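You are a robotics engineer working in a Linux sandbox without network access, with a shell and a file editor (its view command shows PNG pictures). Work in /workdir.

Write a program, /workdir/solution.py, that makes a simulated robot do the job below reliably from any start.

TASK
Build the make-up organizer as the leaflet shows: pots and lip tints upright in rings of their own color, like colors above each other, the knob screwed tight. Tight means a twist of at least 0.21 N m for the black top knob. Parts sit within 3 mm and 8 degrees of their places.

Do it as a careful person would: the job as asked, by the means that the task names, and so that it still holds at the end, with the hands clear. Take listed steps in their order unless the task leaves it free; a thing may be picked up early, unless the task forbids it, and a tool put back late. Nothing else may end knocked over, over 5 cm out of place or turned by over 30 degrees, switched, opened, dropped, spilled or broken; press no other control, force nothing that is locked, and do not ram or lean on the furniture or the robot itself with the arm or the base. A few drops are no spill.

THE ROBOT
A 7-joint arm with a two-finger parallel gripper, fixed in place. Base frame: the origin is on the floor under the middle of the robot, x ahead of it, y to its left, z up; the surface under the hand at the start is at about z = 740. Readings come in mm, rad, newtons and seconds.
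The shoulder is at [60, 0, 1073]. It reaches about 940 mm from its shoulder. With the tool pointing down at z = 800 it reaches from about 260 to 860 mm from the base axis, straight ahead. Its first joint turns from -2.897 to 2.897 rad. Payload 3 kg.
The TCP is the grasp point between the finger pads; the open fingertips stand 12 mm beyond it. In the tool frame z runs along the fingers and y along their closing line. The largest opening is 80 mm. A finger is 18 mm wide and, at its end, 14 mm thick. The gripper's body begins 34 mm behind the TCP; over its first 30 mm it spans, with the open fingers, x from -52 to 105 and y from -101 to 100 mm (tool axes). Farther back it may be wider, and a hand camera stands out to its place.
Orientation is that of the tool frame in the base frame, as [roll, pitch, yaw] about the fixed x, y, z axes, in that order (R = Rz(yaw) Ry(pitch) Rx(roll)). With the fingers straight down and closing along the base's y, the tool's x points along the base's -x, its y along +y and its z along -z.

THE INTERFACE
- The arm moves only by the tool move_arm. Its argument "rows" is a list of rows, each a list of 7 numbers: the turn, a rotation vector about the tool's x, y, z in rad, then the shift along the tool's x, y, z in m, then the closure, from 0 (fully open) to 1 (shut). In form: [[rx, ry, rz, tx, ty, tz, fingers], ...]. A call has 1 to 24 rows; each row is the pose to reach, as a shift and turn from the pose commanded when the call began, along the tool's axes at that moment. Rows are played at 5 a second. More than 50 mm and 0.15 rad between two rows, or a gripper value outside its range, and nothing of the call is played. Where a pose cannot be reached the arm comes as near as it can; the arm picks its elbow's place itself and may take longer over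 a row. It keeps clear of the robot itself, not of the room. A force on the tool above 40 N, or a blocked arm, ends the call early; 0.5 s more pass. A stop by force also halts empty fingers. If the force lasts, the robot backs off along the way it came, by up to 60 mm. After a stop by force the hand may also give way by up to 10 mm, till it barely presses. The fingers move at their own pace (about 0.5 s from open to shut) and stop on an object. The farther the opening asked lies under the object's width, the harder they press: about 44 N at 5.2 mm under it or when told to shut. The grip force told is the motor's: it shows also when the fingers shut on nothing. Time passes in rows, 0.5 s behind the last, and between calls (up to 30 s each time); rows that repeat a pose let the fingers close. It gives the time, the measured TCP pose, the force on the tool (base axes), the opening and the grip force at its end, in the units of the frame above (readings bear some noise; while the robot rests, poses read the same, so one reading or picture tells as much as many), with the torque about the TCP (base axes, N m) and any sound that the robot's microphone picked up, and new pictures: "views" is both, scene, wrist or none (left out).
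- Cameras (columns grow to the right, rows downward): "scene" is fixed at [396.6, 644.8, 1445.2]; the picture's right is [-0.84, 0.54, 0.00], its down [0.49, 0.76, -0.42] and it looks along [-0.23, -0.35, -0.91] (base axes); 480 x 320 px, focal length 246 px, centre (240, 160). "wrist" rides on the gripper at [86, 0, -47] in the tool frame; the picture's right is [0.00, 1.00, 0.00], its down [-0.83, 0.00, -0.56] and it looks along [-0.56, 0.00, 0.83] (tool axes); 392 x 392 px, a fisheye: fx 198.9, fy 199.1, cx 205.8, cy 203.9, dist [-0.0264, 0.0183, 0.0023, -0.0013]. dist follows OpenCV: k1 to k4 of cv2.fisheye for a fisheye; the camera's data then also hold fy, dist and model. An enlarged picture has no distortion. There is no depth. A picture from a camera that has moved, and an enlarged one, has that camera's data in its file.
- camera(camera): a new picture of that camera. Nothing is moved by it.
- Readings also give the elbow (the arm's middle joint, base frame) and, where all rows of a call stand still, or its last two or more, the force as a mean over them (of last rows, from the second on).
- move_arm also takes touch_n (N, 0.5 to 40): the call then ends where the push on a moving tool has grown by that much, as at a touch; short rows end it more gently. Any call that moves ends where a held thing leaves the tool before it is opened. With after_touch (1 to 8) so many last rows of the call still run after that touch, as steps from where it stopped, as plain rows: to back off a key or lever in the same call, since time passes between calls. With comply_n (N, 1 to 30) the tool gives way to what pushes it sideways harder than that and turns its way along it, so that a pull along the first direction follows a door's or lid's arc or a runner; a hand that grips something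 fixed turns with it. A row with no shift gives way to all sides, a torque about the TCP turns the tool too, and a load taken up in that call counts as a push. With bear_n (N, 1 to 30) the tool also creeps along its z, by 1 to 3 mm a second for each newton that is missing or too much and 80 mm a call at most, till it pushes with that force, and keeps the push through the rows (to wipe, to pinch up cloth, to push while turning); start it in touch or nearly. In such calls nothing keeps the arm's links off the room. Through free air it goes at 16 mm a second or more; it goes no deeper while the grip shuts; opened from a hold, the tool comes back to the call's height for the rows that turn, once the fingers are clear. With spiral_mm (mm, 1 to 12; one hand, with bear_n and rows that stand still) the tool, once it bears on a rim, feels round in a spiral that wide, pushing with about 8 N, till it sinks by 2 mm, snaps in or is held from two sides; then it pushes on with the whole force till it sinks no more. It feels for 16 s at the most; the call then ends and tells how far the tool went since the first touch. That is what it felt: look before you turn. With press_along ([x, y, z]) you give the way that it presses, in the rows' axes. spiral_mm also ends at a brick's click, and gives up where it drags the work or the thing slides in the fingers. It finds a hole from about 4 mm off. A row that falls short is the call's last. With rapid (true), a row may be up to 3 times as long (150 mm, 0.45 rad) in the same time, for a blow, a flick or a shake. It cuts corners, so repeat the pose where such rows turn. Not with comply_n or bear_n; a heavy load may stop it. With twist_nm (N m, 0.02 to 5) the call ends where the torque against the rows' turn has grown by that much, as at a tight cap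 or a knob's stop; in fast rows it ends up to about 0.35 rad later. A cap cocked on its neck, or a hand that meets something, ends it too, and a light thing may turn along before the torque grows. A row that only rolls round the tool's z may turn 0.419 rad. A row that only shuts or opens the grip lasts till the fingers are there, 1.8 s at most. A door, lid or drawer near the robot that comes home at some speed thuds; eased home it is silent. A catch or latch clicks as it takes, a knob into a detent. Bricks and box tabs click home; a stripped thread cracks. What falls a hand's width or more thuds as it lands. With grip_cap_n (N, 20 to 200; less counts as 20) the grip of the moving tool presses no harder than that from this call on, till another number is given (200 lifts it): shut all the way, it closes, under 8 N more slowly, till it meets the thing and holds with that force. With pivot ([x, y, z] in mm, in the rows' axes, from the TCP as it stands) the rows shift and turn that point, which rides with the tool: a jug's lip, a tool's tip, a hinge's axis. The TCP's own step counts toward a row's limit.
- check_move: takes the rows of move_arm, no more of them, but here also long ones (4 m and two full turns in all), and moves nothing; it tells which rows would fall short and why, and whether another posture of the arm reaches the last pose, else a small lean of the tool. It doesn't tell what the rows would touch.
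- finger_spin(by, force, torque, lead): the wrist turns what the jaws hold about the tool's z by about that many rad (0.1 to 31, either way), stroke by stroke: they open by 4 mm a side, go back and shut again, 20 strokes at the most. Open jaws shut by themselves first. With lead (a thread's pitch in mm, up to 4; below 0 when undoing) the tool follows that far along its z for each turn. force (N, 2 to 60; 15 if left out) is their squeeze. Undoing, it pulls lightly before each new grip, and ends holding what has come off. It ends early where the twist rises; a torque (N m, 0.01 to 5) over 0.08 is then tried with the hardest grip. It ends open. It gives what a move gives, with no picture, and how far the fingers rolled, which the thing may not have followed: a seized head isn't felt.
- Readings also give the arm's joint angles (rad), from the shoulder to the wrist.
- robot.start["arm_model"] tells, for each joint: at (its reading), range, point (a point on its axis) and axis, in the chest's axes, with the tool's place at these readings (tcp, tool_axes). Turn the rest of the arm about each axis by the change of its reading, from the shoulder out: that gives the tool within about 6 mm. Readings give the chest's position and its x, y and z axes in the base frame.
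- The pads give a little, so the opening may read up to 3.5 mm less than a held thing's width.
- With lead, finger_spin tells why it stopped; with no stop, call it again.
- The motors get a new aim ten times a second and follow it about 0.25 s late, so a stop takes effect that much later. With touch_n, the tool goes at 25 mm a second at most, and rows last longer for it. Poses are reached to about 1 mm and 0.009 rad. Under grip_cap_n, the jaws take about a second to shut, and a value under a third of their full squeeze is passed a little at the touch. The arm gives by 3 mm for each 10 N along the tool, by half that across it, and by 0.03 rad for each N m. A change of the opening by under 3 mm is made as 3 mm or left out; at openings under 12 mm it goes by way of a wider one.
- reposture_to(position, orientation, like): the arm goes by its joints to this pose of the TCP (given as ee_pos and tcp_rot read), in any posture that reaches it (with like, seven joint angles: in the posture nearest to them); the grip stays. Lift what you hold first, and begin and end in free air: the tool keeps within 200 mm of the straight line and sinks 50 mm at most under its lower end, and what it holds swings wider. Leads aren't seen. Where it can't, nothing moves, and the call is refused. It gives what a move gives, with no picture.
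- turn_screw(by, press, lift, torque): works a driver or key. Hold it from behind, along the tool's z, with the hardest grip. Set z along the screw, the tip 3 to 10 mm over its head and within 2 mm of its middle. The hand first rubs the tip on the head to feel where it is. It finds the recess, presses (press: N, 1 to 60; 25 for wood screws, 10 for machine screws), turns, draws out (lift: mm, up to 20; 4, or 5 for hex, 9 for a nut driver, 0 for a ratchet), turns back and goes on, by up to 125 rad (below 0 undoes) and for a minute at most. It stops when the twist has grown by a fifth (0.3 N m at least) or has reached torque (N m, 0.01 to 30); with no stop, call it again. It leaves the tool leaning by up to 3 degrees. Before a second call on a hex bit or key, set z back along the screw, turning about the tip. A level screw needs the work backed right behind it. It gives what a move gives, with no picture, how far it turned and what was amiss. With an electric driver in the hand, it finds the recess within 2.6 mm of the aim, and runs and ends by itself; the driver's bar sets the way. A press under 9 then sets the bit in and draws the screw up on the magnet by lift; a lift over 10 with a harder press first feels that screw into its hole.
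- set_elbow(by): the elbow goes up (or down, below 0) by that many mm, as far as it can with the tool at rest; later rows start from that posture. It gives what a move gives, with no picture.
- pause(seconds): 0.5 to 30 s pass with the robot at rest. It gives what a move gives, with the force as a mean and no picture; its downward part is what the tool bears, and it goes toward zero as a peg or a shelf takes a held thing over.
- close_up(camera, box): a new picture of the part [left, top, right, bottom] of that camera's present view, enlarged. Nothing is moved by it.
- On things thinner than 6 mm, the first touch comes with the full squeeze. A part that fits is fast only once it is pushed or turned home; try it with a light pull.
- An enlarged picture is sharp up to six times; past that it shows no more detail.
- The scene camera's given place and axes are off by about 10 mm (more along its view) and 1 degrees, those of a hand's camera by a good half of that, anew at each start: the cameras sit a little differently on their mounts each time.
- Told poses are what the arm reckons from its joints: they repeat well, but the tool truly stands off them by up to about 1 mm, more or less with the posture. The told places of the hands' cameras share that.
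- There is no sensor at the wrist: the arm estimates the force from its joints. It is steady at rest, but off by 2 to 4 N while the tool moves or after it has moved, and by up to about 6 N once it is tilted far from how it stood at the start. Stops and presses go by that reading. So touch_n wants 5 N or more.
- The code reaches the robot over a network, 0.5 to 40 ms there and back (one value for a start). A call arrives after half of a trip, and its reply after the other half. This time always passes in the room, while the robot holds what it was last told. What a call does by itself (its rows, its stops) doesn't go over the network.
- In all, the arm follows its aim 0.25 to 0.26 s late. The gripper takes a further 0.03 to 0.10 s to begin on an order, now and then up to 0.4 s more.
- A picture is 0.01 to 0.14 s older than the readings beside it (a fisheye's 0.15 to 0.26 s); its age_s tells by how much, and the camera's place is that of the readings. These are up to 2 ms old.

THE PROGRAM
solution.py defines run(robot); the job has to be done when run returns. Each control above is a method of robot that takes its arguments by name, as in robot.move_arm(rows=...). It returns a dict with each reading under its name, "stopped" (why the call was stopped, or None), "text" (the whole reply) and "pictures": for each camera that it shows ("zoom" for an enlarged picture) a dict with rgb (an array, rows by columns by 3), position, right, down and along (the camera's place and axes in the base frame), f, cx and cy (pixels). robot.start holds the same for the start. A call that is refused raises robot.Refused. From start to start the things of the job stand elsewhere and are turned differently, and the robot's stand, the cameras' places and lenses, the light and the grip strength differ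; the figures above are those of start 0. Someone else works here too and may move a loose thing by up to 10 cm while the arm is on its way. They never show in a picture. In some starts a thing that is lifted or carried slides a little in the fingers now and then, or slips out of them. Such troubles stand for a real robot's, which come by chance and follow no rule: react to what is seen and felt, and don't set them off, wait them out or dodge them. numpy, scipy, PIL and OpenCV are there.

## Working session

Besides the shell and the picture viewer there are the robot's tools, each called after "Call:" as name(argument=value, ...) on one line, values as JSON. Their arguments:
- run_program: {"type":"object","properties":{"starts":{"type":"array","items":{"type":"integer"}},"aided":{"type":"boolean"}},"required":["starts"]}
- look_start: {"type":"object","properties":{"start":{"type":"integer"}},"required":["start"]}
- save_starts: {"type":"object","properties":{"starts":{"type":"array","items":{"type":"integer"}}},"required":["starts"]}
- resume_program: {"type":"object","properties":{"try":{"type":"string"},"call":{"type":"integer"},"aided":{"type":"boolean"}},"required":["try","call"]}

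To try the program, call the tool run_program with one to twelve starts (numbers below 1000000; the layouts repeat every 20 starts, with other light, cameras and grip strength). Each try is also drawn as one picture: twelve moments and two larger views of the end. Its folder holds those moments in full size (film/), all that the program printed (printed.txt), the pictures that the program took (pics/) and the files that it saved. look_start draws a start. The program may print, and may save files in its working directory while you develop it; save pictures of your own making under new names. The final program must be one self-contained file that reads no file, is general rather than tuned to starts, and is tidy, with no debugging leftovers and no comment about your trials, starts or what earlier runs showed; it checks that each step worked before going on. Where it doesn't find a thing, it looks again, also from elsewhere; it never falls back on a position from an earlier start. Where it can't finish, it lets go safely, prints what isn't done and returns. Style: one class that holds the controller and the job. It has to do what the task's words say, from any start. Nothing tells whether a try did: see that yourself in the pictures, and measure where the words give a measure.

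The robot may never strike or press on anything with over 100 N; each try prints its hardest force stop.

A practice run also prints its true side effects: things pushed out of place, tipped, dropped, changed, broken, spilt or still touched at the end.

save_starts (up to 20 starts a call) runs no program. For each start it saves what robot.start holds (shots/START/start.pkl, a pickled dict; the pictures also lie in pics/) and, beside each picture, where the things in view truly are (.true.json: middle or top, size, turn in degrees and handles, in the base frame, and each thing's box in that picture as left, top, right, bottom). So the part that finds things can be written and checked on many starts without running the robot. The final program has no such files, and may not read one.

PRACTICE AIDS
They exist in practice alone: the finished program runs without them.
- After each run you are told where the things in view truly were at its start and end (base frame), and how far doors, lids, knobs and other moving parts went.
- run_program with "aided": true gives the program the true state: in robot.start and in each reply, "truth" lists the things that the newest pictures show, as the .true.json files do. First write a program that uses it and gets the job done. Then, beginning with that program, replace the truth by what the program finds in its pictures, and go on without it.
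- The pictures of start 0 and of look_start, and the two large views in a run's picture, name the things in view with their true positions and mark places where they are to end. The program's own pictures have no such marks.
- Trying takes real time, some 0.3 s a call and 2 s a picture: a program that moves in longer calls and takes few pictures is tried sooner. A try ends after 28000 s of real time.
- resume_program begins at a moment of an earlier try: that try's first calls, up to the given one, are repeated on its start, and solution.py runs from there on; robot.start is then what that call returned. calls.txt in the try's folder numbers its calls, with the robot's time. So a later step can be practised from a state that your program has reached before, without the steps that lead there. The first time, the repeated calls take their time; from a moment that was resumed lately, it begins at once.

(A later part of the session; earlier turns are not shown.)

```bash
cd /workdir && cat src/g_job.py dev/wrap.py
```

```text
    # ------------------------------------------------------------ handling

    def take(self, part, grip):
        """Comes over the part, sees that it is still there, grips it and lifts it."""
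        self.travel(raised(part.pose @ grip.pose, 45), grip.gape)
        placed = self.confirm(part, part.pose)
        if placed is None:
            part.pose = None
            raise RuntimeError(f'the {part.name} is not where it was')
        by_edges = part.flat and abs(grip.pose[1, 1]) < 0.5
        pick = raised(placed @ grip.pose, -1.2 * by_edges)
        self.go(raised(pick, 30), rest=0)
        blocked = self.go(pick, 10, 1, touch_n=8) and self.tool()[2, 3] > pick[2, 3] + 2.5
        if not blocked:
            self.set_jaws(0)
        opening = self.reading['opening']
        if blocked or not min(grip.width, part.size[1]) - (3 if part.flat else 4) < opening < grip.width + 2.5:
            self.set_jaws(grip.gape)
            part.pose = None
            raise RuntimeError(f'the fingers missed the {part.name}')
        held = inv(self.tool()) @ placed
        held[1, 3] = 0
        square = abs(part.size - opening).argmin() if part.flat else abs(held[1, :3]).argmax()
        if part.round and abs(held[1, 2]) < 0.7:
            held[:3, :3] = swing(held[:3, 2], unit(held[:3, 2] * (1, 0, 1))) @ held[:3, :3]
        else:
            held[:3, :3] = swing(held[:3, square], np.array([0, np.copysign(1, held[1, square]), 0])) @ held[:3, :3]
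        if part.flat:
            grip.width = part.size[square]
        grip.pose, grip.settled, grip.opening = inv(held), inv(held), opening
        self.held, self.grip, part.pose, part.done = part, grip, None, False
        self.go(raised(self.aim, 30), 10, 0)

    def gauge(self, picture):
        """Measures how the part sits in the fingers, and tells whether it has slid."""
        part, tool = self.held, self.tool()
        held, solids = inv(self.grip.settled), self.obstacles()
        views = self.views([picture], solids)

        def fitted(start, freedom, reaches):
            placed, support = self.fit(part.shape, start, views, solids, np.array(freedom), reaches, tool[:3, :3])
            return support + self.match(part.shape, placed[None], views)[0] / 3, placed

        score, placed = fitted(tool @ held, (0.4, 0.4, 0.4, 0.005, 0.004, 0.005), (1.5, 1.2, 1))
        slides = self.random.normal(size=(900, 3)) * (4, 5, 0.1)
        slides[600:, 2] = np.linspace(-1.3, 1.3, 300)
        tries = tool @ np.array([nudge((x, 0, z, 0, pitch, 0)) for x, z, pitch in slides]) @ held
        starts = [raised(tool @ held, -drop) for drop in (0, 4, 8, 12)]
        starts += list(tries[np.argsort(-self.match(part.shape, tries, views))[:6 if score > 0.7 else 30]])
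        better, slid = max((fitted(start, (3, 0.4, 4, 0.005, 0.08, 0.005), (4, 3, 2, 1.2, 1)) for start in starts),
                           key=lambda result: result[0])
        has_slid = better > score + 0.07 and np.dot(apart(slid, placed), (1, 30)) > 1.8
        self.grip.pose = inv(slid if has_slid else placed) @ tool
        if has_slid:
            self.grip.settled = self.grip.pose
        return has_slid

    def hover(self, stance):
        """Brings the part over its berth, allowing for how it sits in the fingers. Gives the stance
        that is still to be had, the part's pose in it, and a picture of both."""
        part = self.held
        for _ in range(4):
            ladder = part.stances[part.stances.index(stance):]
            stance, tool = next(((s, tool) for s in ladder for tool in [self.berth(part, self.grip, s)[1]]
                                 if tool is not None), (stance, None))
            if tool is None:
                raise RuntimeError(f'there is no room to put the {part.name} down')
            target = tool @ inv(self.grip.pose)
            self.travel(raised(tool, 16 + (part.entry - part.level + part.size[2] / 2 if stance == 'place' else 4)))
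            points = carry(self.aim @ inv(self.grip.pose), part.shape.points)
            picture = self.snap(np.vstack([points, points - 18 * UP]), 26 if part.round else 14)
            if not self.gauge(picture):
                break
        return stance, target, picture

    def align(self, target, picture):
        """The target as the picture shows it, which is free of the arm's own errors."""
        part = self.held
        solids = self.obstacles() + self.solids_of(part, self.tool() @ inv(self.grip.pose))
        form, start = (self.tier.shape, self.tier.pose) if part.kind == 'tint' else (BASE, np.eye(4))
        found = self.fit(form, start, [picture], solids, np.array([0.8, 0.8, 0.3, 1e-3, 1e-3, 0.004]), (2, 1.2, 1))[0]
        return pose((found @ inv(start) @ target)[:3, 3], found[:3, :3] @ start[:3, :3].T @ target[:3, :3])

    def height_over(self, target):
        return (self.tool() @ inv(self.grip.pose))[2, 3] - target[2, 3]

    def lower(self, target):
        """Lowers the part till it stands at the target's height or something keeps it up. Tells how high it stays."""
        height = self.height_over(target)
        for _ in range(4):
            self.go(raised(self.aim, -height - 2.5), 4, touch_n=7)
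            before, height = height, self.height_over(target)
            if height < 2.5 or height > before - 1.5:
                break
        return height

    def raise_rail(self, propped):
        """Pushes the lower edge of a propped rail to the board's rim, so that the rail rises upright."""
        rim = RIM[np.linalg.norm(RIM[:, :3, 3] - propped[:3, 3], axis=1).argmin()]
        tool = self.pusher(rim, self.obstacles())
        if tool is not None and self.reachable(tool):
            self.travel(raised(tool, 45), 50)
            self.go(raised(tool, 10), 10, 0, touch_n=8)
            self.go(raised(tool, -5), 2, touch_n=5)
            self.go(raised(self.tool(), 1.5), 1)
            self.go(pose(-31 * rim[:3, 1]) @ self.aim, 2, touch_n=10)
            self.go(pose(8 * rim[:3, 1] + 2 * UP) @ self.aim, 2, 0)
            self.go(raised(self.aim, 60), 15)
        return rim @ pose((0, 2.5, TABLE + 15))

    def feel_in(self):
        """Lets the tool feel round for the opening, and push the part in."""
        self.reading = self.robot.move_arm(rows=self.rows([self.aim] * 2), views='none', bear_n=9, spiral_mm=4,
                                           press_along=(-self.aim[2, :3]).tolist())
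        self.aim = self.tool()

    def insert(self, target):
        """Lowers the part into its place and tells whether it went in."""
        part = self.held
        rise = part.entry - part.level + part.size[2] / 2 + 3
        self.settle(raised(target @ self.grip.pose, rise), part.size[0] / 2 * (not part.round))
        if part.kind == 'knob':
            return self.start_thread(target)
        if self.lower(target) > 2.5 and not part.flat:
            self.feel_in()
        if self.height_over(target) < 2.5:
            return True
        self.go(raised(self.aim, rise + 13 - self.height_over(target)), 8)
        return False

    def start_thread(self, target):
        """Sets the knob on the rod and turns it half round. Tells whether a light pull finds it caught."""
        free = self.reading['wrist_force'][2]
        if not self.go(raised(self.aim, -11), 2, touch_n=6):
            return False
        axis = pose((self.aim @ inv(self.grip.pose))[:3, 3])
        turns = [axis @ pose(rotation=yaw(-angle)) @ inv(axis) @ self.aim for angle in np.arange(1, 24) * 0.14]
        for some in (turns[:12], turns[12:]):
            self.play(some, twist_nm=0.5)
        self.go(raised(self.tool(), 3), 1, 3)
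        caught = self.reading['wrist_force'][2] < free - 5
        self.go(raised(self.aim, -3 if caught else 15), 5)
        return caught

    def tighten(self, target):
        """Grips the knob on the rod's axis and screws it down. Tells whether it is tight."""
        knob, self.held = self.held, None
        self.set_jaws(knob.width + 10)
        heading = np.arctan2(-self.aim[0, 1], self.aim[1, 1]) + self.reading['joint angles'][6] + 1.4
        self.settle(pose((*target[:2, 3], ROD_TOP + 15), downward(heading)))
        tight = 0
        for _ in range(7):
            self.reading = self.robot.finger_spin(by=31, force=25, torque=0.35, lead=1.25)
            self.aim, self.opening = self.tool(), self.reading['opening']
            tight = tight + 1 if 'torque' in (self.reading['stopped'] or '') else 0
            if tight and self.reading['fingers rolled'] < 1 or tight > 2:
                return True
        return False

    def let_go(self):
        """Opens the fingers and rises."""
        self.held = None
        self.set_jaws(max(self.grip.width + 7, self.reading['opening']))
        self.play(self.line(raised(self.aim, 20), 10) + [raised(self.aim, 35)] + [raised(self.aim, 50)] * 3)

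    def deliver(self, stance):
        """Puts the held part in its place, or down on a free spot, and looks at how it came to rest."""
        part = self.held
        for shift in (*SHIFTS[:None if part.flat else 4], None):
            stance, target, picture = self.hover(stance if shift or stance != 'place' else 'stand')
            if stance != 'place':
                self.go(raised(self.aim, -self.height_over(target) - 6), 4, touch_n=6)
                break
            aligned = self.align(target, picture) @ pose((*shift, 0))
            if self.insert(aligned):
                break
        part.seen = (self.tool() @ inv(self.grip.pose))[:3, 3]
        tight = part.kind != 'knob' or stance != 'place' or self.tighten(aligned)
        self.let_go()
        if stance == 'prop':
            target = self.raise_rail(target)
        placed = self.confirm(part, target) if stance == 'place' else None
        if placed is not None:
            self.note(part, placed)
        if placed is None or not self.in_place(part):
            self.look_for(part, part.seen, 25, [target])
        part.done = stance == 'place' and tight and part.pose is not None and self.in_place(part)

    # ------------------------------------------------------------ the job

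    def move(self, part, stance):
        grip = self.plan(part, stance)
        if grip:
            self.take(part, grip)
            self.deliver(stance)
        return bool(grip)

    def drag(self, part):
        """Draws a part that lies too near to other things into the open, with the shut fingers pressed on it."""
        press, shift = self.plan_drag(part)
        if press is None:
            return False
        self.travel(raised(press, 25), 0)
        if self.go(raised(press, -6), 5, touch_n=5):
            self.reading = self.robot.move_arm(rows=self.rows(self.line(pose(shift) @ self.aim, 6)), views='none', bear_n=6)
        self.aim = self.tool()
        self.go(raised(self.aim, 40), 10)
        self.look_for(part, part.seen + shift / 2, 40)
        return True

    def advance(self, parts):
        """Takes one of the parts a step nearer to its place, or else clears room round it."""
        for part in self.parts:
            if part.pose is None and (part.seen is not None or any(part is other for other in parts)):
                self.find(part)
        on_base = [part for part in parts if abs(carry(part.pose, part.shape.points)[:, :2]).max(1).min() < 90]
        for group in (on_base, parts):
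            for rung in range(4):
                if any((rung or part.pose[2, 2] > 0.8) and self.move(part, stance)
                       for part in group for stance in part.stances[rung:rung + 1]):
                    return
            if any(self.drag(part) for part in group):
                return
        others = [other for other in self.parts if other.pose is not None and not other.done and other.kind != parts[0].kind
                  and apart(other.pose, parts[0].pose)[0] < 170 and other.round]
        for other in sorted(others, key=lambda other: apart(other.pose, parts[0].pose)[0]):
            if any(self.move(other, stance) for stance in other.stances[1:]):
                return
        parts[0].pose = None
        raise RuntimeError(f'the {parts[0].name} cannot be gripped')

    def back_off(self):
        """After a step that went wrong: rises, and puts down what is still in the fingers."""
        self.go(raised(self.tool(), 40), 15)
        if self.held:
            self.deliver('stand')

    def pursue(self, open_task):
        """Works on the parts of which the test is true, until there are none."""
        for _ in range(40):
            parts = list(filter(open_task, self.parts))
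            if not parts:
                return
            try:
                self.advance(parts)
            except RuntimeError as trouble:
                print(f'Trying again: {trouble}.')
                self.back_off()
        raise LookupError(f'the {parts[0].name} would not go in')

    def inspect(self):
        """Looks the top of the organizer over, and takes back what does not stand in its place."""
        pictures = self.look_around((0, 0, 100), 230, 90, 3, (-0.2, 0.1))
        for part in self.parts:
            if part.kind in ('knob', 'tint'):
                solids = self.obstacles(part)
                score, placed = self.rate(part, part.pose, self.views(pictures, solids), solids)
                self.note(part, placed)
                if score < SURE or not self.in_place(part):
                    part.done = self.look_for(part, part.seen, 25) and self.in_place(part)

    def build(self):
        self.survey(self.find_site())
        if any(part.pose is None for part in self.parts):
            self.survey([], (0.05, 0.35), ZONES + OUTSKIRTS)
        self.pursue(lambda part: part.kind in ('collar', 'knob') and part.pose is not None and part.pose[2, 2] <= 0.8)
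        for kind in KINDS:
            self.pursue(lambda part: part.kind == kind and not part.done)
        self.inspect()
        self.pursue(lambda part: not part.done)

    def give_up(self):
        """Sets down whatever is still in the fingers, and lifts the hand clear."""
        for step in (self.back_off, lambda: self.held and self.go(raised(self.aim, -250), 5, touch_n=5),
                     lambda: self.held and self.let_go(), lambda: self.go(raised(self.aim, 60))):
            try:
                step()
            except (RuntimeError, self.robot.Refused) as trouble:
                print(f'While stopping: {trouble}.')

    def work(self):
        try:
            self.build()
        except (LookupError, RuntimeError, self.robot.Refused) as trouble:
            print(f'Stopping: {trouble}.')
            self.give_up()
        missing = [part.name for part in self.parts if not part.done]
        print(f'Not done: {", ".join(missing)}.' if missing else 'The organizer is built.')


def run(robot):
    Organizer(robot).work()


# ======== dev wrapper
import pickle, time, base64, zlib, traceback
np.set_printoptions(precision=2, suppress=True, linewidth=200)
class Counting:
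    def __init__(s, r, start, n): s.r=r; s.n=n; s.start=start; s.Refused=r.Refused; s.wall=0; s.t0=time.time(); s.n0=n; s.truth=[]
    def __getattr__(s, k):
        f=getattr(s.r,k)
        def g(**kw):
            if s.n>LIMIT+s.n0 or time.time()-s.t0>WALL: raise KeyboardInterrupt
            s.n+=1; t=time.time(); out=f(**kw); s.wall+=time.time()-t
            if k=='finger_spin' or 'spiral_mm' in kw or out.get('sound') or (out.get('stopped') and 'as much' not in out['stopped']) or (k=='check_move' and 'short' in out['text']): LOG.append(f"   [{s.n} {k}] {out.get('stopped')} | {out.get('sound')} | {out['text'][:120] if k=='check_move' else (out['ee_pos'],out['text'][out['text'].find('chest axes')+60:][-200:].replace(chr(10),'; ')) if k!='move_arm' or 'spiral_mm' in kw else ''}")
            if out.get('truth'): s.truth=out['truth']
            if k=='reposture_to': LOG.append(f"   [{s.n} reposture] {out['joint angles']}")
            return out
        return g
SURVEY=False; FORCE=[]; LOG=[]; LIMIT=750; WALL=2100; TROUBLES=4
def desc(T):
    return 'None' if T is None else f"{T[:3,3].round(1)} ax{T[:3,2].round(3)} yaw{np.degrees(np.arctan2(T[1,0],T[0,0])):.1f}"
class Dev(Organizer):
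    count=0; pending=None; dropped=[]
    def log(s,*a): LOG.append(f"{s.robot.n:4d} t{s.reading['t']:.0f} "+' '.join(str(x) for x in a))
    def develop(s,shot,wrist=True):
        p=super().develop(shot,wrist); p.jpg=cv2.imencode('.png',shot['rgb'])[1]; p.call=s.robot.n; return p
    def keep(s,tag,pictures,**kw):
        ps=[Record(**{k:v for k,v in vars(p).items() if k not in('lab','hsv','likeness','eye','depth','vacant')}) for p in pictures]
        name=f'{s.robot.n:04d}_{tag}.pkl'
        pickle.dump(dict(pictures=ps,state=s.state(),**kw),open(name,'wb'))
    def state(s):
        return dict(board_hue=s.board_hue,site=s.site,mount=s.mount,aim=s.aim,opening=s.opening,fixtures=s.fixtures,leaflet=s.leaflet,n=s.robot.n,reading={k:v for k,v in s.reading.items() if k!='pictures'},
                    parts=[{k:v for k,v in vars(p).items() if k in('pose','seen','done','tries')} for p in s.parts],held=[i for i,p in enumerate(s.parts) if p is s.held],
                    grip=s.grip and Record(**{k:v for k,v in vars(s.grip).items() if k!='points'}),start={k:(v if k!='pictures' else {'wrist':{**v['wrist'],'rgb':np.zeros(v['wrist']['rgb'].shape[:2]+(0,))}}) for k,v in s.robot.start.items()})
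    def snap(s,*a):
        s.last=super().snap(*a); return s.last
    def fit(s,*a,**k):
        r=super().fit(*a,**k); s.fits=getattr(s,'fits',[])[-50:]+[(a[1],*r)]; return r
    def find_leaflet(s,P):
        s.keep('survey',P); super().find_leaflet(P); lf=s.leaflet[0]; s.log('leaflet',round(lf[0]-lf[3]),round(lf[2],3))
    def calibrate(s,P):
        q=super().calibrate(P); s.log('calibrate',round(q,2),s.site[:3,3],s.mount[:3,3]); return q
    def spot_base(s,*a):
        r=super().spot_base(*a); s.log('spot_base',round(r[0],2),desc(r[1])); return r
    def find_in_holders(s,P):
        super().find_in_holders(P)
        s.log('holders',[(round(float(q),2),p.pose is not None and round(float(p.pose[0,3]),1)) for (a,T,q),p in zip(s.fits[-8:],s.parts)])
    def locate(s,part,P,lo,hi,hints=(),decoys=()):
        t=time.process_time(); r=super().locate(part,P,lo,hi,hints,decoys); s.log('locate',part.name,round(r[0],2),desc(r[1]),s.tru(r[1]) if r[1] is not None and len(P)<6 else '',f'{time.process_time()-t:.1f}s')
        if len(P)<6: s.keep('locate',P,part=part.name,result=r,box=(lo,hi),hints=hints,truth=s.robot.truth)
        return r
    def confirm(s,part,T):
        r=super().confirm(part,T); a,F,q=s.fits[-1]; m=s.match(part.shape,F[None],s.views([s.last],s.obstacles(part)))[0]
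        s.log('confirm',part.name,'FAIL' if r is None else 'ok',f'sup {q:.2f} match {m:.2f} d',(F-T)[:3,3].round(1),round(turn_of(F[:3,:3]@T[:3,:3].T)[2]*1e3)); s.keep('confirm',[s.last],part=part.name,expected=T,result=(q,F)); return r
    def plan(s,part,stance):
        t=time.process_time(); g=super().plan(part,stance)
        if g: T=part.pose@g.pose; s.log('PLAN',part.name,stance,f'risk {g.risk:.1f} w{g.width} at',inv(g.pose)[:3,3].round(1),f'lean {np.arcsin(T[2,0]):.2f} head {np.degrees(np.arctan2(-T[0,1],T[1,1])):.0f} {time.process_time()-t:.1f}s')
        else: s.log('PLAN',part.name,stance,f'none {time.process_time()-t:.1f}s')
        return g
    def take(s,part,grip):
        super().take(part,grip); s.log('took',s.reading['opening'],s.tru(s.tool()@inv(grip.pose)) if 0 else '')
    def drag(s,part):
        t=time.process_time(); r=super().drag(part); s.log('DRAG',part.name,r,desc(part.pose)); return r
    def plan_drag(s,part):
        t=time.process_time(); r=super().plan_drag(part); s.log('plan_drag',desc(r[0]),r[1],f'{time.process_time()-t:.1f}s'); return r
    def travel(s,end,opening=None):
        k=[i for i,p in enumerate(s.parts) if p is s.held]
        if k and k[0] in FORCE and k[0] not in s.dropped:
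            s.dropped=s.dropped+k; way=s.route(s.aim,end); poses=[]
            for stop in way: poses+=s.line(stop,start=poses[-1] if poses else None)
            n=int(np.random.default_rng(int(s.reading['t']*10)).uniform(.15,1)*len(poses)); rows=s.rows(poses[max(0,n-18):n+2]) if n<=18 else None
            if rows is None: s.play(poses[:n-18]); rows=s.rows(poses[n-18:n+2])
            for r in rows[-2:]: r[6]=float(max(0,1-(s.reading['opening']+5)/80))
            s.reading=s.robot.move_arm(rows=rows+rows[-1:]*2,views='none'); s.aim=s.tool(); lost,s.held=s.held,None; lost.seen=(s.aim@inv(s.grip.pose))[:3,3]; s.opening=s.reading['opening']
            s.log('FORCED DROP',lost.name,n,len(poses),lost.seen.round()); raise RuntimeError('forced')
        return super().travel(end,opening)
    def tru(s,T):
        if not s.robot.truth: return ''
        e,t=min(((carry(inv(s.site),t['centre'])-T[:3,3],t) for t in s.robot.truth),key=lambda x:np.linalg.norm(x[0]))
        return f" TRUE{(e@s.tool()[:3,:3]).round(1)} tilt {t['tilt']}/{np.degrees(np.arccos(T[2,2].clip(-1,1))):.0f}" if np.linalg.norm(e)<60 else ''
    def gauge(s,p):
        a=s.grip.settled; s.keep('gauge',[p],part=s.held.name,before=a,expected=s.tool()@inv(a),result=(0,None)); s.fits=[]; r=super().gauge(p); A,B=inv(a),inv(s.grip.pose); T=inv(s.tool()); w=max(s.fits[1:],key=lambda f:f[2]); W=T@w[1]
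        s.log('gauge','SLID' if r else '',f'sup {s.fits[0][2]:.2f} d',(B-A)[:3,3].round(1),(turn_of(B[:3,:3]@A[:3,:3].T)*1e3).round(),f'wide {w[2]:.2f}',(W-A)[:3,3].round(1),(turn_of(W[:3,:3]@A[:3,:3].T)*1e3).round(),s.tru(s.tool()@B))
        f=f'{s.robot.n:04d}_gauge.pkl'; d=pickle.load(open(f,'rb')); d['result']=(0,s.tool()@B); pickle.dump(d,open(f,'wb')); return r
    def hover(s,stance):
        r=super().hover(stance); T=s.aim; s.log('hover',r[0],r[1][:3,3].round(),f'lean {np.arcsin(T[2,0]):.2f} head {np.degrees(np.arctan2(-T[0,1],T[1,1])):.0f}'); return r
    def align(s,T,p):
        r=super().align(T,p); a,F,q=s.fits[-1]; s.log(f'align sup {q:.2f}',(r-T)[:3,3].round(1),(turn_of(r[:3,:3]@T[:3,:3].T)*1e3).round()); return r
    def settle(s,goal,lever=0):
        n=s.robot.n; super().settle(goal,lever); T=s.tool(); s.log('settle',s.robot.n-n,(T-goal)[:3,3].round(1),(turn_of(T[:3,:3]@goal[:3,:3].T)*1e3).round())
    def height_over(s,T):
        h=super().height_over(T)
        if s.pending!=s.robot.n: s.log('height',(s.tool()@inv(s.grip.pose)-T)[:3,3].round(1),'F',(np.array(s.reading['wrist_force'])@s.aim[:3,:3].T@s.aim[:3,:3]@s.site[:3,:3]).round(1),'M',(np.array(s.reading['torque'])@s.site[:3,:3]).round(2))
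        s.pending=s.robot.n; return h
    def insert(s,T):
        r=super().insert(T)
        if not r: s.log('insert MISSED')
        return r
    def start_thread(s,T):
        f=s.reading['wrist_force'][2]; s.trace=[]; r=super().start_thread(T); s.log('thread',r,f,s.trace); s.trace=None; return r
    def play(s,*a,**k):
        r=super().play(*a,**k)
        if getattr(s,'trace',None) is not None: s.trace.append((round(float(s.tool()[2,3]),1),s.reading['wrist_force'],s.reading['torque'][2]))
        return r
    def rate(s,part,*a,**k):
        r=super().rate(part,*a,**k)
        if part.done: s.log('rate',part.name,round(r[0],2),desc(r[1]))
        return r
    def deliver(s,stance):
        p=s.held; super().deliver(stance); s.log('== delivered',p.name,stance,p.done,'' if p.done else desc(p.pose))
    def advance(s,parts):
        pickle.dump(s.state(),open(f'{s.robot.n:04d}_state.pkl','wb'))
        if SURVEY: raise KeyboardInterrupt
        s.troubles=getattr(s,'troubles',0)
        if s.troubles>TROUBLES: raise KeyboardInterrupt
        try: super().advance(parts)
        except Exception as e: s.log('!! TROUBLE',repr(e)); s.troubles+='forced' not in repr(e); raise
    def survey(s,*a,**k):
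        if not (RESUME and s.count==0): super().survey(*a,**k)
        s.count+=1
    def find_site(s): return [] if RESUME else super().find_site()
RESUME=None
def run(robot):
    st=RESUME and pickle.loads(zlib.decompress(base64.b64decode(RESUME))); t=time.time()
    o=Dev(Counting(robot,st['start'] if st else robot.start,st['n'] if st else 0))
    if st:
        for k in('board_hue','site','mount','aim','opening','fixtures','reading'): setattr(o,k,st.get(k,26))
        o.leaflet=st.get('leaflet') or o.fixtures[-22:]; o.fixtures=BOARD_SOLIDS+BASE_SOLIDS
        for p,d in zip(o.parts,st['parts']): vars(p).update(d)
    try: o.work()
    except KeyboardInterrupt: print('ABORTED')
    except Exception: print(traceback.format_exc()[-900:])
    finally:
        print(f"calls {o.robot.n} sim {o.reading['t']:.0f}s wall {time.time()-t:.0f}s in calls {o.robot.wall:.0f}s; missed {sum('MISSED' in l for l in LOG)} slid {sum('SLID' in l for l in LOG)} fail {sum('FAIL' in l for l in LOG)}")
        open('log.txt','w').write('\n'.join(LOG)+'\n'); pickle.dump(o.state(),open('end.pkl','wb'))
```

```bash
cd /workdir && cat src/d_vision.py src/e_find.py
```

```text
    # ------------------------------------------------------------ pictures

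    def develop(self, shot, wrist=True):
        rgb = shot['rgb'].astype(np.float32) / 255
        axes = Rotation.from_matrix(np.c_[shot['right'], shot['down'], shot['along']]).as_matrix()
        return Record(told=pose(shot['position'], axes), focal=shot['f'], centre=np.array([shot['cx'], shot['cy']]),
                      lab=cv2.GaussianBlur(cv2.cvtColor(rgb, cv2.COLOR_RGB2Lab), (0, 0), 0.7),
                      hsv=cv2.cvtColor(cv2.GaussianBlur(rgb, (0, 0), 0.9), cv2.COLOR_RGB2HSV), size=np.array(rgb.shape[1::-1]),
                      tool=self.site @ self.tool() if wrist else None, opening=self.reading['opening'], tweak=np.eye(4))

    def eye(self, picture):
        """The pose of the camera that took the picture."""
        mount = np.eye(4) if picture.tool is None else self.mount
        return inv(self.site) @ picture.told @ mount @ picture.tweak

    def snap(self, points, margin):
        """An enlarged picture, by the hand camera, of the points with a margin round them."""
        lens = self.robot.start['pictures']['wrist']
        camera = self.tool() @ pose(CAMERA, np.c_[(0, 1, 0), np.cross(unit(VIEW), (0, 1, 0)), unit(VIEW)]) @ self.mount
        rays = carry(inv(camera), np.atleast_2d(points))
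        pixels = [lens['cx'], lens['cy']] + lens['f'] * unit(rays[:, :2]) * np.arccos(unit(rays)[:, 2:])
        room = lens['f'] * np.arctan2(margin, np.linalg.norm(rays, axis=1, keepdims=True))
        low, high = (pixels - room).min(0), (pixels + room).max(0)
        half = np.clip((high - low).max() / 2, 33, 130)
        middle = np.clip((low + high) / 2, half, np.array(lens['rgb'].shape[1::-1]) - half)
        box = [int(side) for side in (*(middle - half), *(middle + half))]
        return self.develop(self.robot.close_up(camera='wrist', box=box)['pictures']['zoom'])

    def sight(self, picture, points, solids):
        """The share of the way to each point that neither the solids nor the hand block."""
        eye = self.eye(picture)[:3, 3]
        share = free_run(eye, points, solids) if len(solids) else np.full(len(points), np.inf)
        if picture.tool is not None:
            tool = inv(picture.tool) @ self.site
            share = np.minimum(share, free_run(carry(tool, eye), carry(tool, points), hand_solids(picture.opening)))
        return share

    def views(self, pictures, solids):
        """The pictures, each with its camera's pose and the depth at which known things hide the rest."""
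        views = []
        for picture in pictures:
            eye = self.eye(picture)
            rays = (lattice(*[np.arange(2, side + 2, 4) for side in picture.size]) - picture.centre) / picture.focal
            depth, bare = [self.sight(picture, carry(eye, np.c_[rays, np.ones(len(rays))]), some).reshape(-(-picture.size // 4))
                           for some in (solids, solids[:len(self.fixtures + self.leaflet)])]
            views.append(Record(**vars(picture), eye=eye, depth=depth, vacant=depth >= bare,
                                likeness=likeness(picture.hsv, self.board_hue)))
        return views

    @staticmethod
    def pixels(view, points):
        """The rows and columns at which the points appear, and which of them are in plain view."""
        local = carry(inv(view.eye), points)
        pixels = local[..., :2] / local[..., 2:].clip(1) * view.focal + view.centre
        seen = ((pixels >= 0) & (pixels < view.size)).all(-1) & (local[..., 2] > 1)
        u, v = np.moveaxis((pixels * seen[..., None]).astype(int), -1, 0)
        return v, u, seen & (local[..., 2] < view.depth[u // 4, v // 4] + 4)

    def sample(self, view, points, colors):
        """The likeness of the points' pixels to their colors, and how much each counts: a pixel
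        that may show a known part says little."""
        v, u, seen = self.pixels(view, points)
        return view.likeness[v, u, colors], seen * np.where(view.vacant[u // 4, v // 4], 1, 0.1)

    # ------------------------------------------------------------ finding by color

    def seeds(self, color, views, axes):
        """Points of a lattice that show the color from all sides, the clearest first."""
        points = lattice(*axes)
        values, seen = np.array([self.sample(view, points, COLORS.index(color)) for view in views]).swapaxes(0, 1)
        votes = ((values * seen).sum(0) / (seen.sum(0) + 1.5)).reshape([len(axis) for axis in axes]).clip(0)
        votes = ndimage.gaussian_filter(votes, 0.9) - ndimage.gaussian_filter(votes, (7, 7, 0))
        peaks = np.flatnonzero((votes == ndimage.maximum_filter(votes, 5)) & (votes > 0.04))
        return points[peaks[np.argsort(-votes.ravel()[peaks])]]

    def match(self, form, poses, views):
        """For each pose, how well the shape's colors are met on it and missed next to it."""
        points = carry(poses, form.skin[:110])
        normals = form.normals[:110] @ poses[:, :3, :3].swapaxes(1, 2)
        sums = np.zeros((4, len(poses)))
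        for view in views:
            facing = (unit(view.eye[:3, 3] - points) * normals).sum(-1)
            inside, seen = self.sample(view, points, form.colors[:110])
            outside, clear = self.sample(view, points + 5 * normals, form.colors[:110])
            seen, clear = seen * facing.clip(0), clear * (abs(facing) < 0.35)
            sums += [(inside * seen).sum(1), seen.sum(1), (outside.clip(0) * clear).sum(1), clear.sum(1)]
        sunk = (gaps(points, BOARD_SOLIDS[:2]).min(1) + 2).clip(None, 0)
        return sums[0] / (sums[1] + 6) - 0.7 * sums[2] / (sums[3] + 6) + sunk / 15

    def search(self, form, poses, views, shift, spin, roll=0.0):
        """The best match that a shrinking random search finds from the given poses. It shifts and
        spins them along and about the site's axes, and rolls them about their own x."""
        for scale in (1, 1, 0.7, 0.5, 0.35, 0.25):
            noise = self.random.normal(size=(3, 70, 3)) * scale
            parents = poses[np.arange(70) % len(poses)]
            rotations = turn(noise[1] * spin) @ parents[:, :3, :3] @ turn(noise[2] * (roll, 0, 0))
            poses = np.vstack([poses, pose(parents[:, :3, 3] + noise[0] * shift, rotations)])
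            scores = self.match(form, poses, views)
            poses = poses[np.argsort(-scores)[:5]]
        return scores.max(), poses[0]

    # ------------------------------------------------------------ measuring by edges

    def measure(self, picture, form, placed, reach, solids, colored=False):
        """Looks for the shape's edges within reach of where they are expected. Gives the points, the
        way across each edge, how far that way it was found, its slack, and how many were in view."""
        eye = self.eye(picture)
        points, local = carry(placed, form.points), carry(inv(placed), eye[:3, 3])
        rays = unit(local - form.points)
        left, right = (rays * form.left[:, :3]).sum(1), (rays * form.right[:, :3]).sum(1)
        outline = (left * right < 0) & form.outer
        fold = form.fold & (np.minimum(left, right) > 0.12)
        on_left = np.where(outline, left > 0, form.left[:, 2] > form.right[:, 2])
        inner, outer = [np.where(on_left, a[:, 3], b[:, 3]).astype(int)
                        for a, b in ((form.left, form.right), (form.right, form.left))]
        if form.signed:
            inner = np.where(outline, np.minimum(inner, outer), inner)
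        camera = carry(inv(eye), points)
        pixels = camera[:, :2] / camera[:, 2:].clip(1) * picture.focal + picture.centre
        use = (outline & (inner < WOOD) if colored else outline | fold) & (camera[:, 2] > 20)
        use = np.flatnonzero(use & ((pixels > 4) & (pixels < picture.size - 4)).all(1))
        use = use[self.sight(picture, points[use], solids) > 1]
        if not len(use):
            none = np.zeros((0, 3))
            return Record(points=none, across=none, miss=none[:, 0], slack=none[:, 0], outline=none[:, 0], count=0)
        points, camera, pixels, outline, inner, outer = [a[use] for a in (points, camera, pixels, outline, inner, outer)]
        across = unit(np.cross(form.along[use], rays[use])) * np.where(on_left[use], 1, -1)[:, None] @ placed[:3, :3].T
        slope = (across @ eye[:3, :3])[:, :2]
        normal, scale = unit(slope), picture.focal / camera[:, 2] / np.linalg.norm(slope, axis=1)
        span = np.maximum(reach * scale, 2)
        steps = np.arange(-np.ceil(span.max()) - 3, np.ceil(span.max()) + 3.1, 0.5)
        spots = pixels[:, None] + steps[:, None] * normal[:, None] - 0.5
        profile = sum(cv2.remap(picture.lab, (spots + k * normal[:, None, ::-1] * [1, -1]).astype(np.float32), None,
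                                cv2.INTER_LINEAR, borderMode=cv2.BORDER_REPLICATE) for k in (-1, 0, 1)) / 3
        change = profile[:, :-2] - profile[:, 2:]
        if form.signed:
            strength = (change * CONTRAST[np.where(outline, inner, WOOD)][:, None]).sum(2)
            favor = 1
        else:
            strength = np.linalg.norm(change, axis=2)
            u, v = np.moveaxis(np.clip(spots + 0.5, 0, picture.size - 1).astype(int), -1, 0)
            own = picture.likeness[v, u, inner[:, None]] - ~outline[:, None] * picture.likeness[v, u, outer[:, None]]
            favor = np.exp(0.6 * (np.roll(own, 5, 1) - np.roll(own, -5, 1)))[:, 2:-2]
        before, here, after = strength[:, :-2], strength[:, 1:-1], strength[:, 2:]
        offsets = steps[2:-2] / span[:, None]
        score = ((here >= before) & (here > after) & (here > 1.5) & (abs(offsets) <= 1)) * here * favor * np.exp(-offsets ** 2)
        best = np.arange(len(use)), score.argmax(1)
        shift = steps[2:-2][best[1]] + (before - after)[best] / 4 / np.minimum((before - 2 * here + after)[best], -1e-6)
        found = score[best] > 0
        return Record(points=points[found], across=across[found], miss=(shift / scale)[found],
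                      slack=np.hypot(0.35, 0.6 / scale)[found], outline=outline[found], count=len(use))

    @staticmethod
    def leverage(edges, frame):
        """How a shift along, and a turn about, the axes of the frame moves the edges."""
        across = edges.across @ frame[:3, :3]
        return np.c_[across, np.cross(carry(inv(frame), edges.points), across)]

    def fit(self, form, start, pictures, solids, freedom, reaches=(3, 2, 1.2, 1), axes=np.eye(3)):
        """Moves the shape onto its edges, held back by its freedom along and about the axes.
        Gives its pose and the share of its edges that the pictures bear out."""
        state, placed = np.zeros(7), start
        for reach in reaches:
            edges = [self.measure(picture, form, placed, reach, solids) for picture in pictures]
            miss, slack = [np.concatenate([getattr(e, name) for e in edges]) for name in ('miss', 'slack')]
            effect = np.vstack([np.c_[self.leverage(e, pose(placed[:3, 3], axes)) * freedom, 0.1 * e.outline] for e in edges])
            step = robust_step(effect, miss, state, slack * max(1, reach / 1.2))
            state[:6] += step[:6]
            shift, spin = (state[:6] * freedom).reshape(2, 3) @ axes.T
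            placed = pose(start[:3, 3] + shift, turn(spin) @ start[:3, :3])
        return placed, np.exp(-((effect @ step - miss) / slack) ** 2).sum() / (sum(e.count for e in edges) + 10)

    def calibrate(self, pictures):
        """Fits the base's place and the camera's seat on the hand to pictures from several sides."""
        freedom = np.r_[9, 9, 9, 0.003, 0.003, 0.05, 6, 6, 8, 0.01, 0.01, 0.01, [0.3, 0.3, 0.3, 1e-3, 1e-3, 1e-3] * len(pictures)]
        state, site, mount = np.zeros(len(freedom)), self.site, self.mount
        for reach in (10, 8, 6, 4, 3, 2, 1.5, 1.2, 1.2):
            edges = [self.measure(p, BASE, np.eye(4), reach, BASE_SOLIDS, reach > 3) for p in pictures]
            effect = np.vstack([np.c_[self.leverage(e, np.eye(4)),
                                      np.kron(np.r_[1, np.eye(len(pictures))[k]], -self.leverage(e, self.eye(p)))]
                                for k, (e, p) in enumerate(zip(edges, pictures))]) * freedom
            miss, slack = [np.concatenate([getattr(e, name) for e in edges]) for name in ('miss', 'slack')]
            state += robust_step(effect, miss, state, slack * max(1, reach / 1.2))
            changes = [nudge(x) for x in (state * freedom).reshape(-1, 6)]
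            self.set_site(site @ changes[0])
            self.mount = mount @ changes[1]
            for picture, tweak in zip(pictures, changes[2:]):
                picture.tweak = tweak
        return np.exp(-(miss / slack) ** 2).sum() / (sum(e.count for e in edges) + 10)

    # ------------------------------------------------------------ looking

    def look_around(self, target, distance, radius, count, leans=(0, 0.3), but=None, earlier=()):
        """Pictures of the target from sides that differ as much as reach and room allow."""
        target = np.asarray(target, float)
        rotations = np.array([downward(heading, lean) for heading in np.arange(16) * np.pi / 8 for lean in leans])
        tools = pose(target - rotations @ (distance * VIEW + CAMERA), rotations)
        points = carry(tools, self.load_points(self.opening))
        tools = tools[(self.postures(tools)[1] > 0.2) & (gaps(points, self.obstacles(self.held)).min(1) > 14)
                      & (points[..., 2].min(1) > 78)]
        if not len(tools):
            return self.look_around(target, distance + 50, radius, count, (0.3, 0, -0.3), but) if distance < 420 else []
        eyes = carry(tools, [CAMERA])[:, 0]
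        spots = target + lattice((-8, 8), (-8, 8), (0, 8))
        clear = np.array([(free_run(eye, spots, self.obstacles(but)) > 1).mean() for eye in eyes])
        sides = [unit(self.eye(picture)[:3, 3] - target) for picture in earlier]
        pictures = []
        while len(pictures) < count and clear.max() > -1:
            novelty = np.min([np.linalg.norm(unit(eyes - target) - side, axis=1) for side in sides]
                             + [np.full(len(tools), 0.8)], 0)
            best = np.argmax(2 * clear + novelty - 0.08 * np.array([apart(t, self.aim)[1] for t in tools]))
            clear[best] = -9
            if self.reachable(tools[best]):
                self.travel(tools[best])
                pictures.append(self.snap(target, radius))
                sides.append(unit(eyes[best] - target))
        return pictures

    def spot_base(self, picture, axes):
        """The best match for the base's four rings in one picture, and its score."""
        views = self.views([picture], [])
        key = np.array([*np.multiply(CORNERS['purple'], POT_RING), PLATE])
        rotations = np.array([yaw(angle) for angle in np.arange(36) * np.pi / 18])
        results = [self.search(BASE, pose(seed - rotations @ key, rotations), views, (5, 5, 0), (0, 0, 0.08))
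                   for seed in self.seeds('purple', views, (*axes, [PLATE]))[:12]]
        whole = [result for result in results if self.pixels(views[0], carry(result[1], BASE.skin))[2].mean() > 0.8]
        return max([(0, None)] + whole, key=lambda result: result[0])

    def find_site(self):
        """Finds the base, then measures its place and the hand camera's seat from close by."""
        room = np.arange(-100, 1000, 6), np.arange(-1000, 1000, 6)
        for azimuth in (None, 0.8, 0, -0.8, 1.6, -1.6):
            self.set_site(pose((0, 0, 752)))
            self.fixtures, self.leaflet, self.mount = [block((-2000, 2000), (-2000, 2000), (-100, 120))], [], np.eye(4)
            pictures = []
            if azimuth is not None:
                pictures = self.look_around(yaw(azimuth) @ (620, 0, 0), 420, 400, 1, (0.3,))
            pictures.append(self.develop(self.robot.camera(camera='scene')['pictures']['scene'], wrist=False))
            score, found = max((self.spot_base(picture, room) for picture in pictures), key=lambda result: result[0])
            if score < 0.1:
                continue
            self.set_site(self.site @ found)
            self.fixtures, self.leaflet = BOARD_SOLIDS + BASE_SOLIDS, leaflet(175, 0)
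            pictures = self.look_around((0, 0, 20), 310, 160, 1, (0.5, 0.3))
            score, found = self.spot_base(pictures[0], [np.arange(-200, 200, 4)] * 2) if pictures else (0, None)
            if score < 0.15:
                continue
            self.set_site(self.site @ found)
            pictures += self.look_around((0, 0, 20), 290, 120, 3, (-0.2, -0.05), earlier=pictures)
            if self.calibrate(pictures) < 0.25:
                continue
            pictures += self.look_around((0, 0, 20), 260, 120, 3, (0.45, 0.3), earlier=pictures[:1])
            if self.calibrate(pictures) > 0.45:
                board = lattice(np.r_[-115:-95:5, 95:120:5], np.arange(-120, 100, 8), [0])
                self.board_hue = np.median(np.concatenate([view.hsv[v, u, 0][seen] for view in self.views(pictures, self.fixtures)
                                                           for v, u, seen in [self.pixels(view, board)]]))
                return pictures
        raise RuntimeError('the base was not found')

    def find_leaflet(self, pictures):
        xs, ys = np.arange(165.0, 260), np.arange(-120.0, 121, 10)
        feet = []
        for view in self.views([p for p in pictures if self.eye(p)[0, 3] < 190], self.fixtures):
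            white, seen = self.sample(view, lattice(xs, ys, [TABLE]).reshape(len(xs), -1, 3).swapaxes(0, 1), COLORS.index('white'))
            seen = seen > 0
            paper = ndimage.minimum_filter1d(white > 0, 7, origin=-3) & seen
            feet += [(xs[k], y) for k, y, row in zip(paper.argmax(1), ys, seen) if k > 3 and row[:k].all()]
        if len(feet) > 10:
            x, y = np.array(feet).T
            lines = lattice(xs, np.arange(-0.2, 0.2, 0.01))
            foot, slope = lines[(abs(lines[:, :1] + lines[:, 1:] * y - x) < 2).sum(1).argmax()]
            self.leaflet = leaflet(foot - 2, -slope)

    def bore(self, placed, views):
        """How plainly the knob's hole shows as a dark spot where this pose has it, from -1 to 1."""
        points = carry(placed, [(*at, -12) for radius in (1.6, 7.5) for at in radius * circle(12)])
        shades = []
        for view in views:
            v, u, seen = self.pixels(view, points)
            if seen.all() and unit(points[0] - view.eye[:3, 3]) @ placed[:3, 2] > 0.35:
                hole, face = np.median(view.hsv[v, u, 2].reshape(2, -1), 1) + 0.02
                shades.append(np.clip((0.7 - hole / face) / 0.25, -1, 1))
        return np.sum(shades) / (len(shades) + 0.5)

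    def overlap(self, part, placed):
        """A rough measure, in mm, of how far the part would reach into other things at this pose."""
        points = part.shape.skin * 0.9
        if part.flat:
            points = lattice(*[np.arange(1 - side / 2, side / 2, 2.5) for side in part.size * (1, 0.4, 1)])
        points = carry(placed, points)
        inside = np.zeros(len(points), bool)
        for other in self.parts:
            if other is part or other.pose is None:
                continue
            if other is not self.tier:
                inside |= (abs(carry(inv(other.pose), points)) < other.size / 2 + (0.5 if other.flat else -3)).all(1)
            elif not other.done:
                inside |= gaps(points, self.solids_of(other, other.pose)) < 0
        return max(25 * inside.mean(), -5 * gaps(points, CLIP_JAWS).min() - 6, -2 * gaps(points, GROUND).min() - 2)

    def rate(self, part, start, views, solids, reaches=(4, 3, 2, 1.2, 1)):
        """Fits the part from a rough pose, freely and as resting level. Gives the better score and pose."""
        def scored(placed, support):
            points = carry(placed, part.shape.points[::3])
            astray = max(gaps(points, props).min() - 5, -gaps(points, self.leaflet).min() - 15, EDGE - placed[0, 3],
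                         self.overlap(part, placed))
            return (support + self.match(part.shape, placed[None], views)[0]) / 2 - min(astray / 20, 0.3), placed

        props = self.fixtures + self.loose_solids(part)
        score, placed = scored(*self.fit(part.shape, start, views, solids, np.repeat((3, 0.1), 3), reaches))
        if part.kind == 'knob' and self.bore(placed @ FLIPS[1], views) > self.bore(placed, views):
            score, placed = scored(*self.fit(part.shape, placed @ FLIPS[1], views, solids, np.repeat((3, 0.1), 3), reaches))
        axis = abs(placed[2, :3]).argmax()
        if part.flat or axis == 2 and abs(placed[2, 2]) > 0.8:
            level = swing(placed[:3, axis], UP * np.sign(placed[2, axis])) @ placed[:3, :3]
        else:
            axis, level = 0, swing(placed[:3, 2], unit(placed[:3, 2] * (1, 1, 0))) @ placed[:3, :3]
        grounds = np.array(BOARD_SOLIDS[:2] + BASE_BLOCKS[:1])
        height = grounds[beside(placed[None, :3, 3], grounds)[0] < 0, 7].max() + part.size[axis] / 2
        if abs(height - placed[2, 3]) < 4 and apart(placed, pose(rotation=level))[1] < 0.3:
            resting = scored(*self.fit(part.shape, pose((*placed[:2, 3], height), level), views, solids,
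                                       np.array([3, 3, 0.1, 1e-4, 1e-4, 0.1]), reaches[-3:]))
            return max((score, placed), (resting[0] + 0.06, resting[1]), key=lambda result: result[0])
        return score, placed

    def locate(self, part, pictures, low, high, hints=(), decoys=()):
        """The best score and pose for the part, lying in any way between two corners but not at the decoys."""
        if not pictures:
            return 0, None
        solids = self.obstacles(part)
        views = self.views(pictures, solids)
        turns = np.array([yaw(angle) for angle in np.arange(16) * np.pi / 8])
        stances = {'tier': [turns], 'collar': [turns[:1], turns @ turn([np.pi / 2, 0, 0])]}.get(
            part.kind, [turns, turns @ turn([np.pi / 2, 0, 0])] + [turn([[np.pi, 0, 0]])] * part.round)
        if part.kind != 'tier':
            stances += [Rotation.from_euler('xyz', self.random.uniform(-1, 1, (count, 3)) * (np.pi, pitch, np.pi)).as_matrix()
                        for count, pitch in ([(700, 0.05), (900, 0.5), (900, 1.6)] if part.flat else [(200, 0.1)])]
        keys = part.shape.skin[part.shape.colors == COLORS.index(part.color)]
        seeds = self.seeds(part.color, views, [np.arange(a, b, 6) for a, b in zip(low, high)])
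        if len(seeds):
            seeds = seeds[(gaps(seeds, self.fixtures + self.loose_solids(part), 75) < 75) & (gaps(seeds, self.leaflet) > -15)
                          & (gaps(seeds, BASE_BLOCKS[1:]) > 1)]
        in_ring = (np.linalg.norm(abs(seeds[:, :2]) - POT_RING, axis=1) < 27) & (seeds[:, 2] < PLATE + 14)
        finds = [(0, None)]

        def consider(start, views):
            score, placed = self.rate(part, start, views, solids)
            if all(np.linalg.norm(placed[:3, 3] - decoy) > 25 for decoy in decoys):
                finds.append((score, placed))
                finds.sort(key=lambda find: -find[0])

        for placed in [*hints, *self.slots(part)]:
            if (placed[:3, 3] > low).all() and (placed[:3, 3] < high).all():
                consider(placed, views)
        for count, seed in enumerate(seeds[np.argsort(in_ring, kind='stable')][:14]):
            if finds[0][0] > SURE + (0.37 if part.flat and count < 3 else 0.25):
                break
            near = [view for view in views if self.pixels(view, seed + lattice(*[(-8, 8)] * 3))[2].any()]
            for rotations in stances:
                rotations = rotations[np.arange(max(128, len(rotations))) % len(rotations)]
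                shares = self.random.random((len(rotations), 1))
                anchors = self.random.choice(keys, len(rotations)) * shares + keys.mean(0) * (1 - shares)
                poses = pose(seed - (rotations @ anchors[..., None])[..., 0], rotations)
                poses = poses[np.argsort(-self.match(part.shape, poses, near))[:7]]
                spin = np.array([0.3, 0.3, 1]) * min(0.25, 8 / part.size.max())
                if len(rotations) > 128:
                    for _ in range(2):
                        poses = self.search(part.shape, poses, near, 6, 2 * spin[2], 0.3)[1][None]
                score, placed = self.search(part.shape, poses, near, 3, spin)
                if score > max(0.1, finds[0][0] - 0.35):
                    consider(placed, near)
        for _ in range(3 * part.flat):
            score, placed = finds[0]
            for change in NEAR_MISSES if 0 < score < SURE + 0.37 else ():
                consider(placed @ change, views)
            if finds[0][0] < score + 0.02:
                break
        return finds[0]

    def note(self, part, placed):
        """Keeps the part's pose; one whose ends are alike is taken to be the right way up."""
        if placed[2, 2] < 0 and (part.flat or part.kind == 'collar'):
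            placed = placed @ pose(rotation=turn([np.pi, 0, 0]))
        part.pose, part.seen = placed, placed[:3, 3]

    def find_in_holders(self, pictures):
        """Finds the rails and dividers that stand in the slots of their holders."""
        parts = [part for part in self.parts if part.flat]
        for k, part in enumerate(parts):
            part.pose = pose((*HOLDERS[part.kind][k % 4], part.size[2] / 2))
        for part in parts:
            solids = self.obstacles(part)
            views = self.views(pictures, solids)
            placed, support = self.fit(part.shape, part.pose, views, solids, np.array([4, 1, 0.02, 1e-3, 1e-4, 0.01]),
                                       (6, 4, 3, 2, 1.2, 1))
            part.pose = None
            if support + self.match(part.shape, placed[None], views)[0] > 2 * SURE:
                self.note(part, placed)

    def survey(self, pictures, leans=(-0.15, 0.15), zones=ZONES):
        """Looks over the table for all parts that are missing. Doubtful finds get a closer look."""
        pictures = list(pictures)
        for zone in zones:
            pictures += self.look_around((*zone, 10), 330, 175, 3, leans)
        if all(part.pose is None for part in self.parts):
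            self.find_leaflet(pictures)
            self.find_in_holders(pictures)
        for part in sorted(self.parts, key=lambda part: -part.size.prod() * (1 - part.flat)):
            decoys = []
            while part.pose is None and len(decoys) < 3:
                score, placed = self.locate(part, pictures, (-260, -520, -6), (230, 480, 150), decoys=decoys)
                if score < 0.2:
                    break
                if score > SURE + 0.2:
                    self.note(part, placed)
                elif not self.look_for(part, placed[:3, 3], 30, [placed]):
                    decoys.append(placed[:3, 3])

    def look_for(self, part, spot, span, hints=()):
        """Looks for the part within a span of the spot, and tells whether it is there."""
        part.pose, reach = None, span + part.size.max() / 2
        pictures = self.look_around(spot, 190 + reach, reach, 3, (-0.25, 0.05, 0.3))
        low, high, decoys = spot - reach, spot + reach, []
        while len(decoys) < 3:
            score, placed = self.locate(part, pictures, (*low[:2], max(low[2], -6)), (*high[:2], min(high[2], 150)), hints, decoys)
            if span <= 40 and score > SURE:
                self.note(part, placed)
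            if span <= 40 or score < 0.15 or self.look_for(part, placed[:3, 3], 15, [placed]):
                break
            decoys.append(placed[:3, 3])
        return part.pose is not None

    def find(self, part):
        """Finds a part that is missing: first near to where it was last, then all over the table."""
        if part.seen is not None and self.look_for(part, np.array([*part.seen[:2], 25]), 125):
            return
        for leans, zones in (((0.05, 0.35), ZONES + OUTSKIRTS), ((-0.35, -0.1), ZONES + OUTSKIRTS)):
            self.survey([], leans, zones)
            if part.pose is not None:
                return
        raise LookupError(f'the {part.name} was not found')

    def confirm(self, part, expected):
        """The part's pose if a picture from here shows it where it is expected, else None."""
        solids = self.obstacles(part)
        views = self.views([self.snap(carry(expected, part.shape.points), 14)], solids)
        spin = 1.5 / part.size.max()
        placed, support = self.fit(part.shape, expected, views, solids, np.array([1.5, 1.5, 0.05, spin / 30, spin / 30, spin]))
        score = 0.75 * support + 0.25 * self.match(part.shape, placed[None], views)[0]
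        return placed if score > SURE and apart(placed, expected)[0] < 4 else None
```

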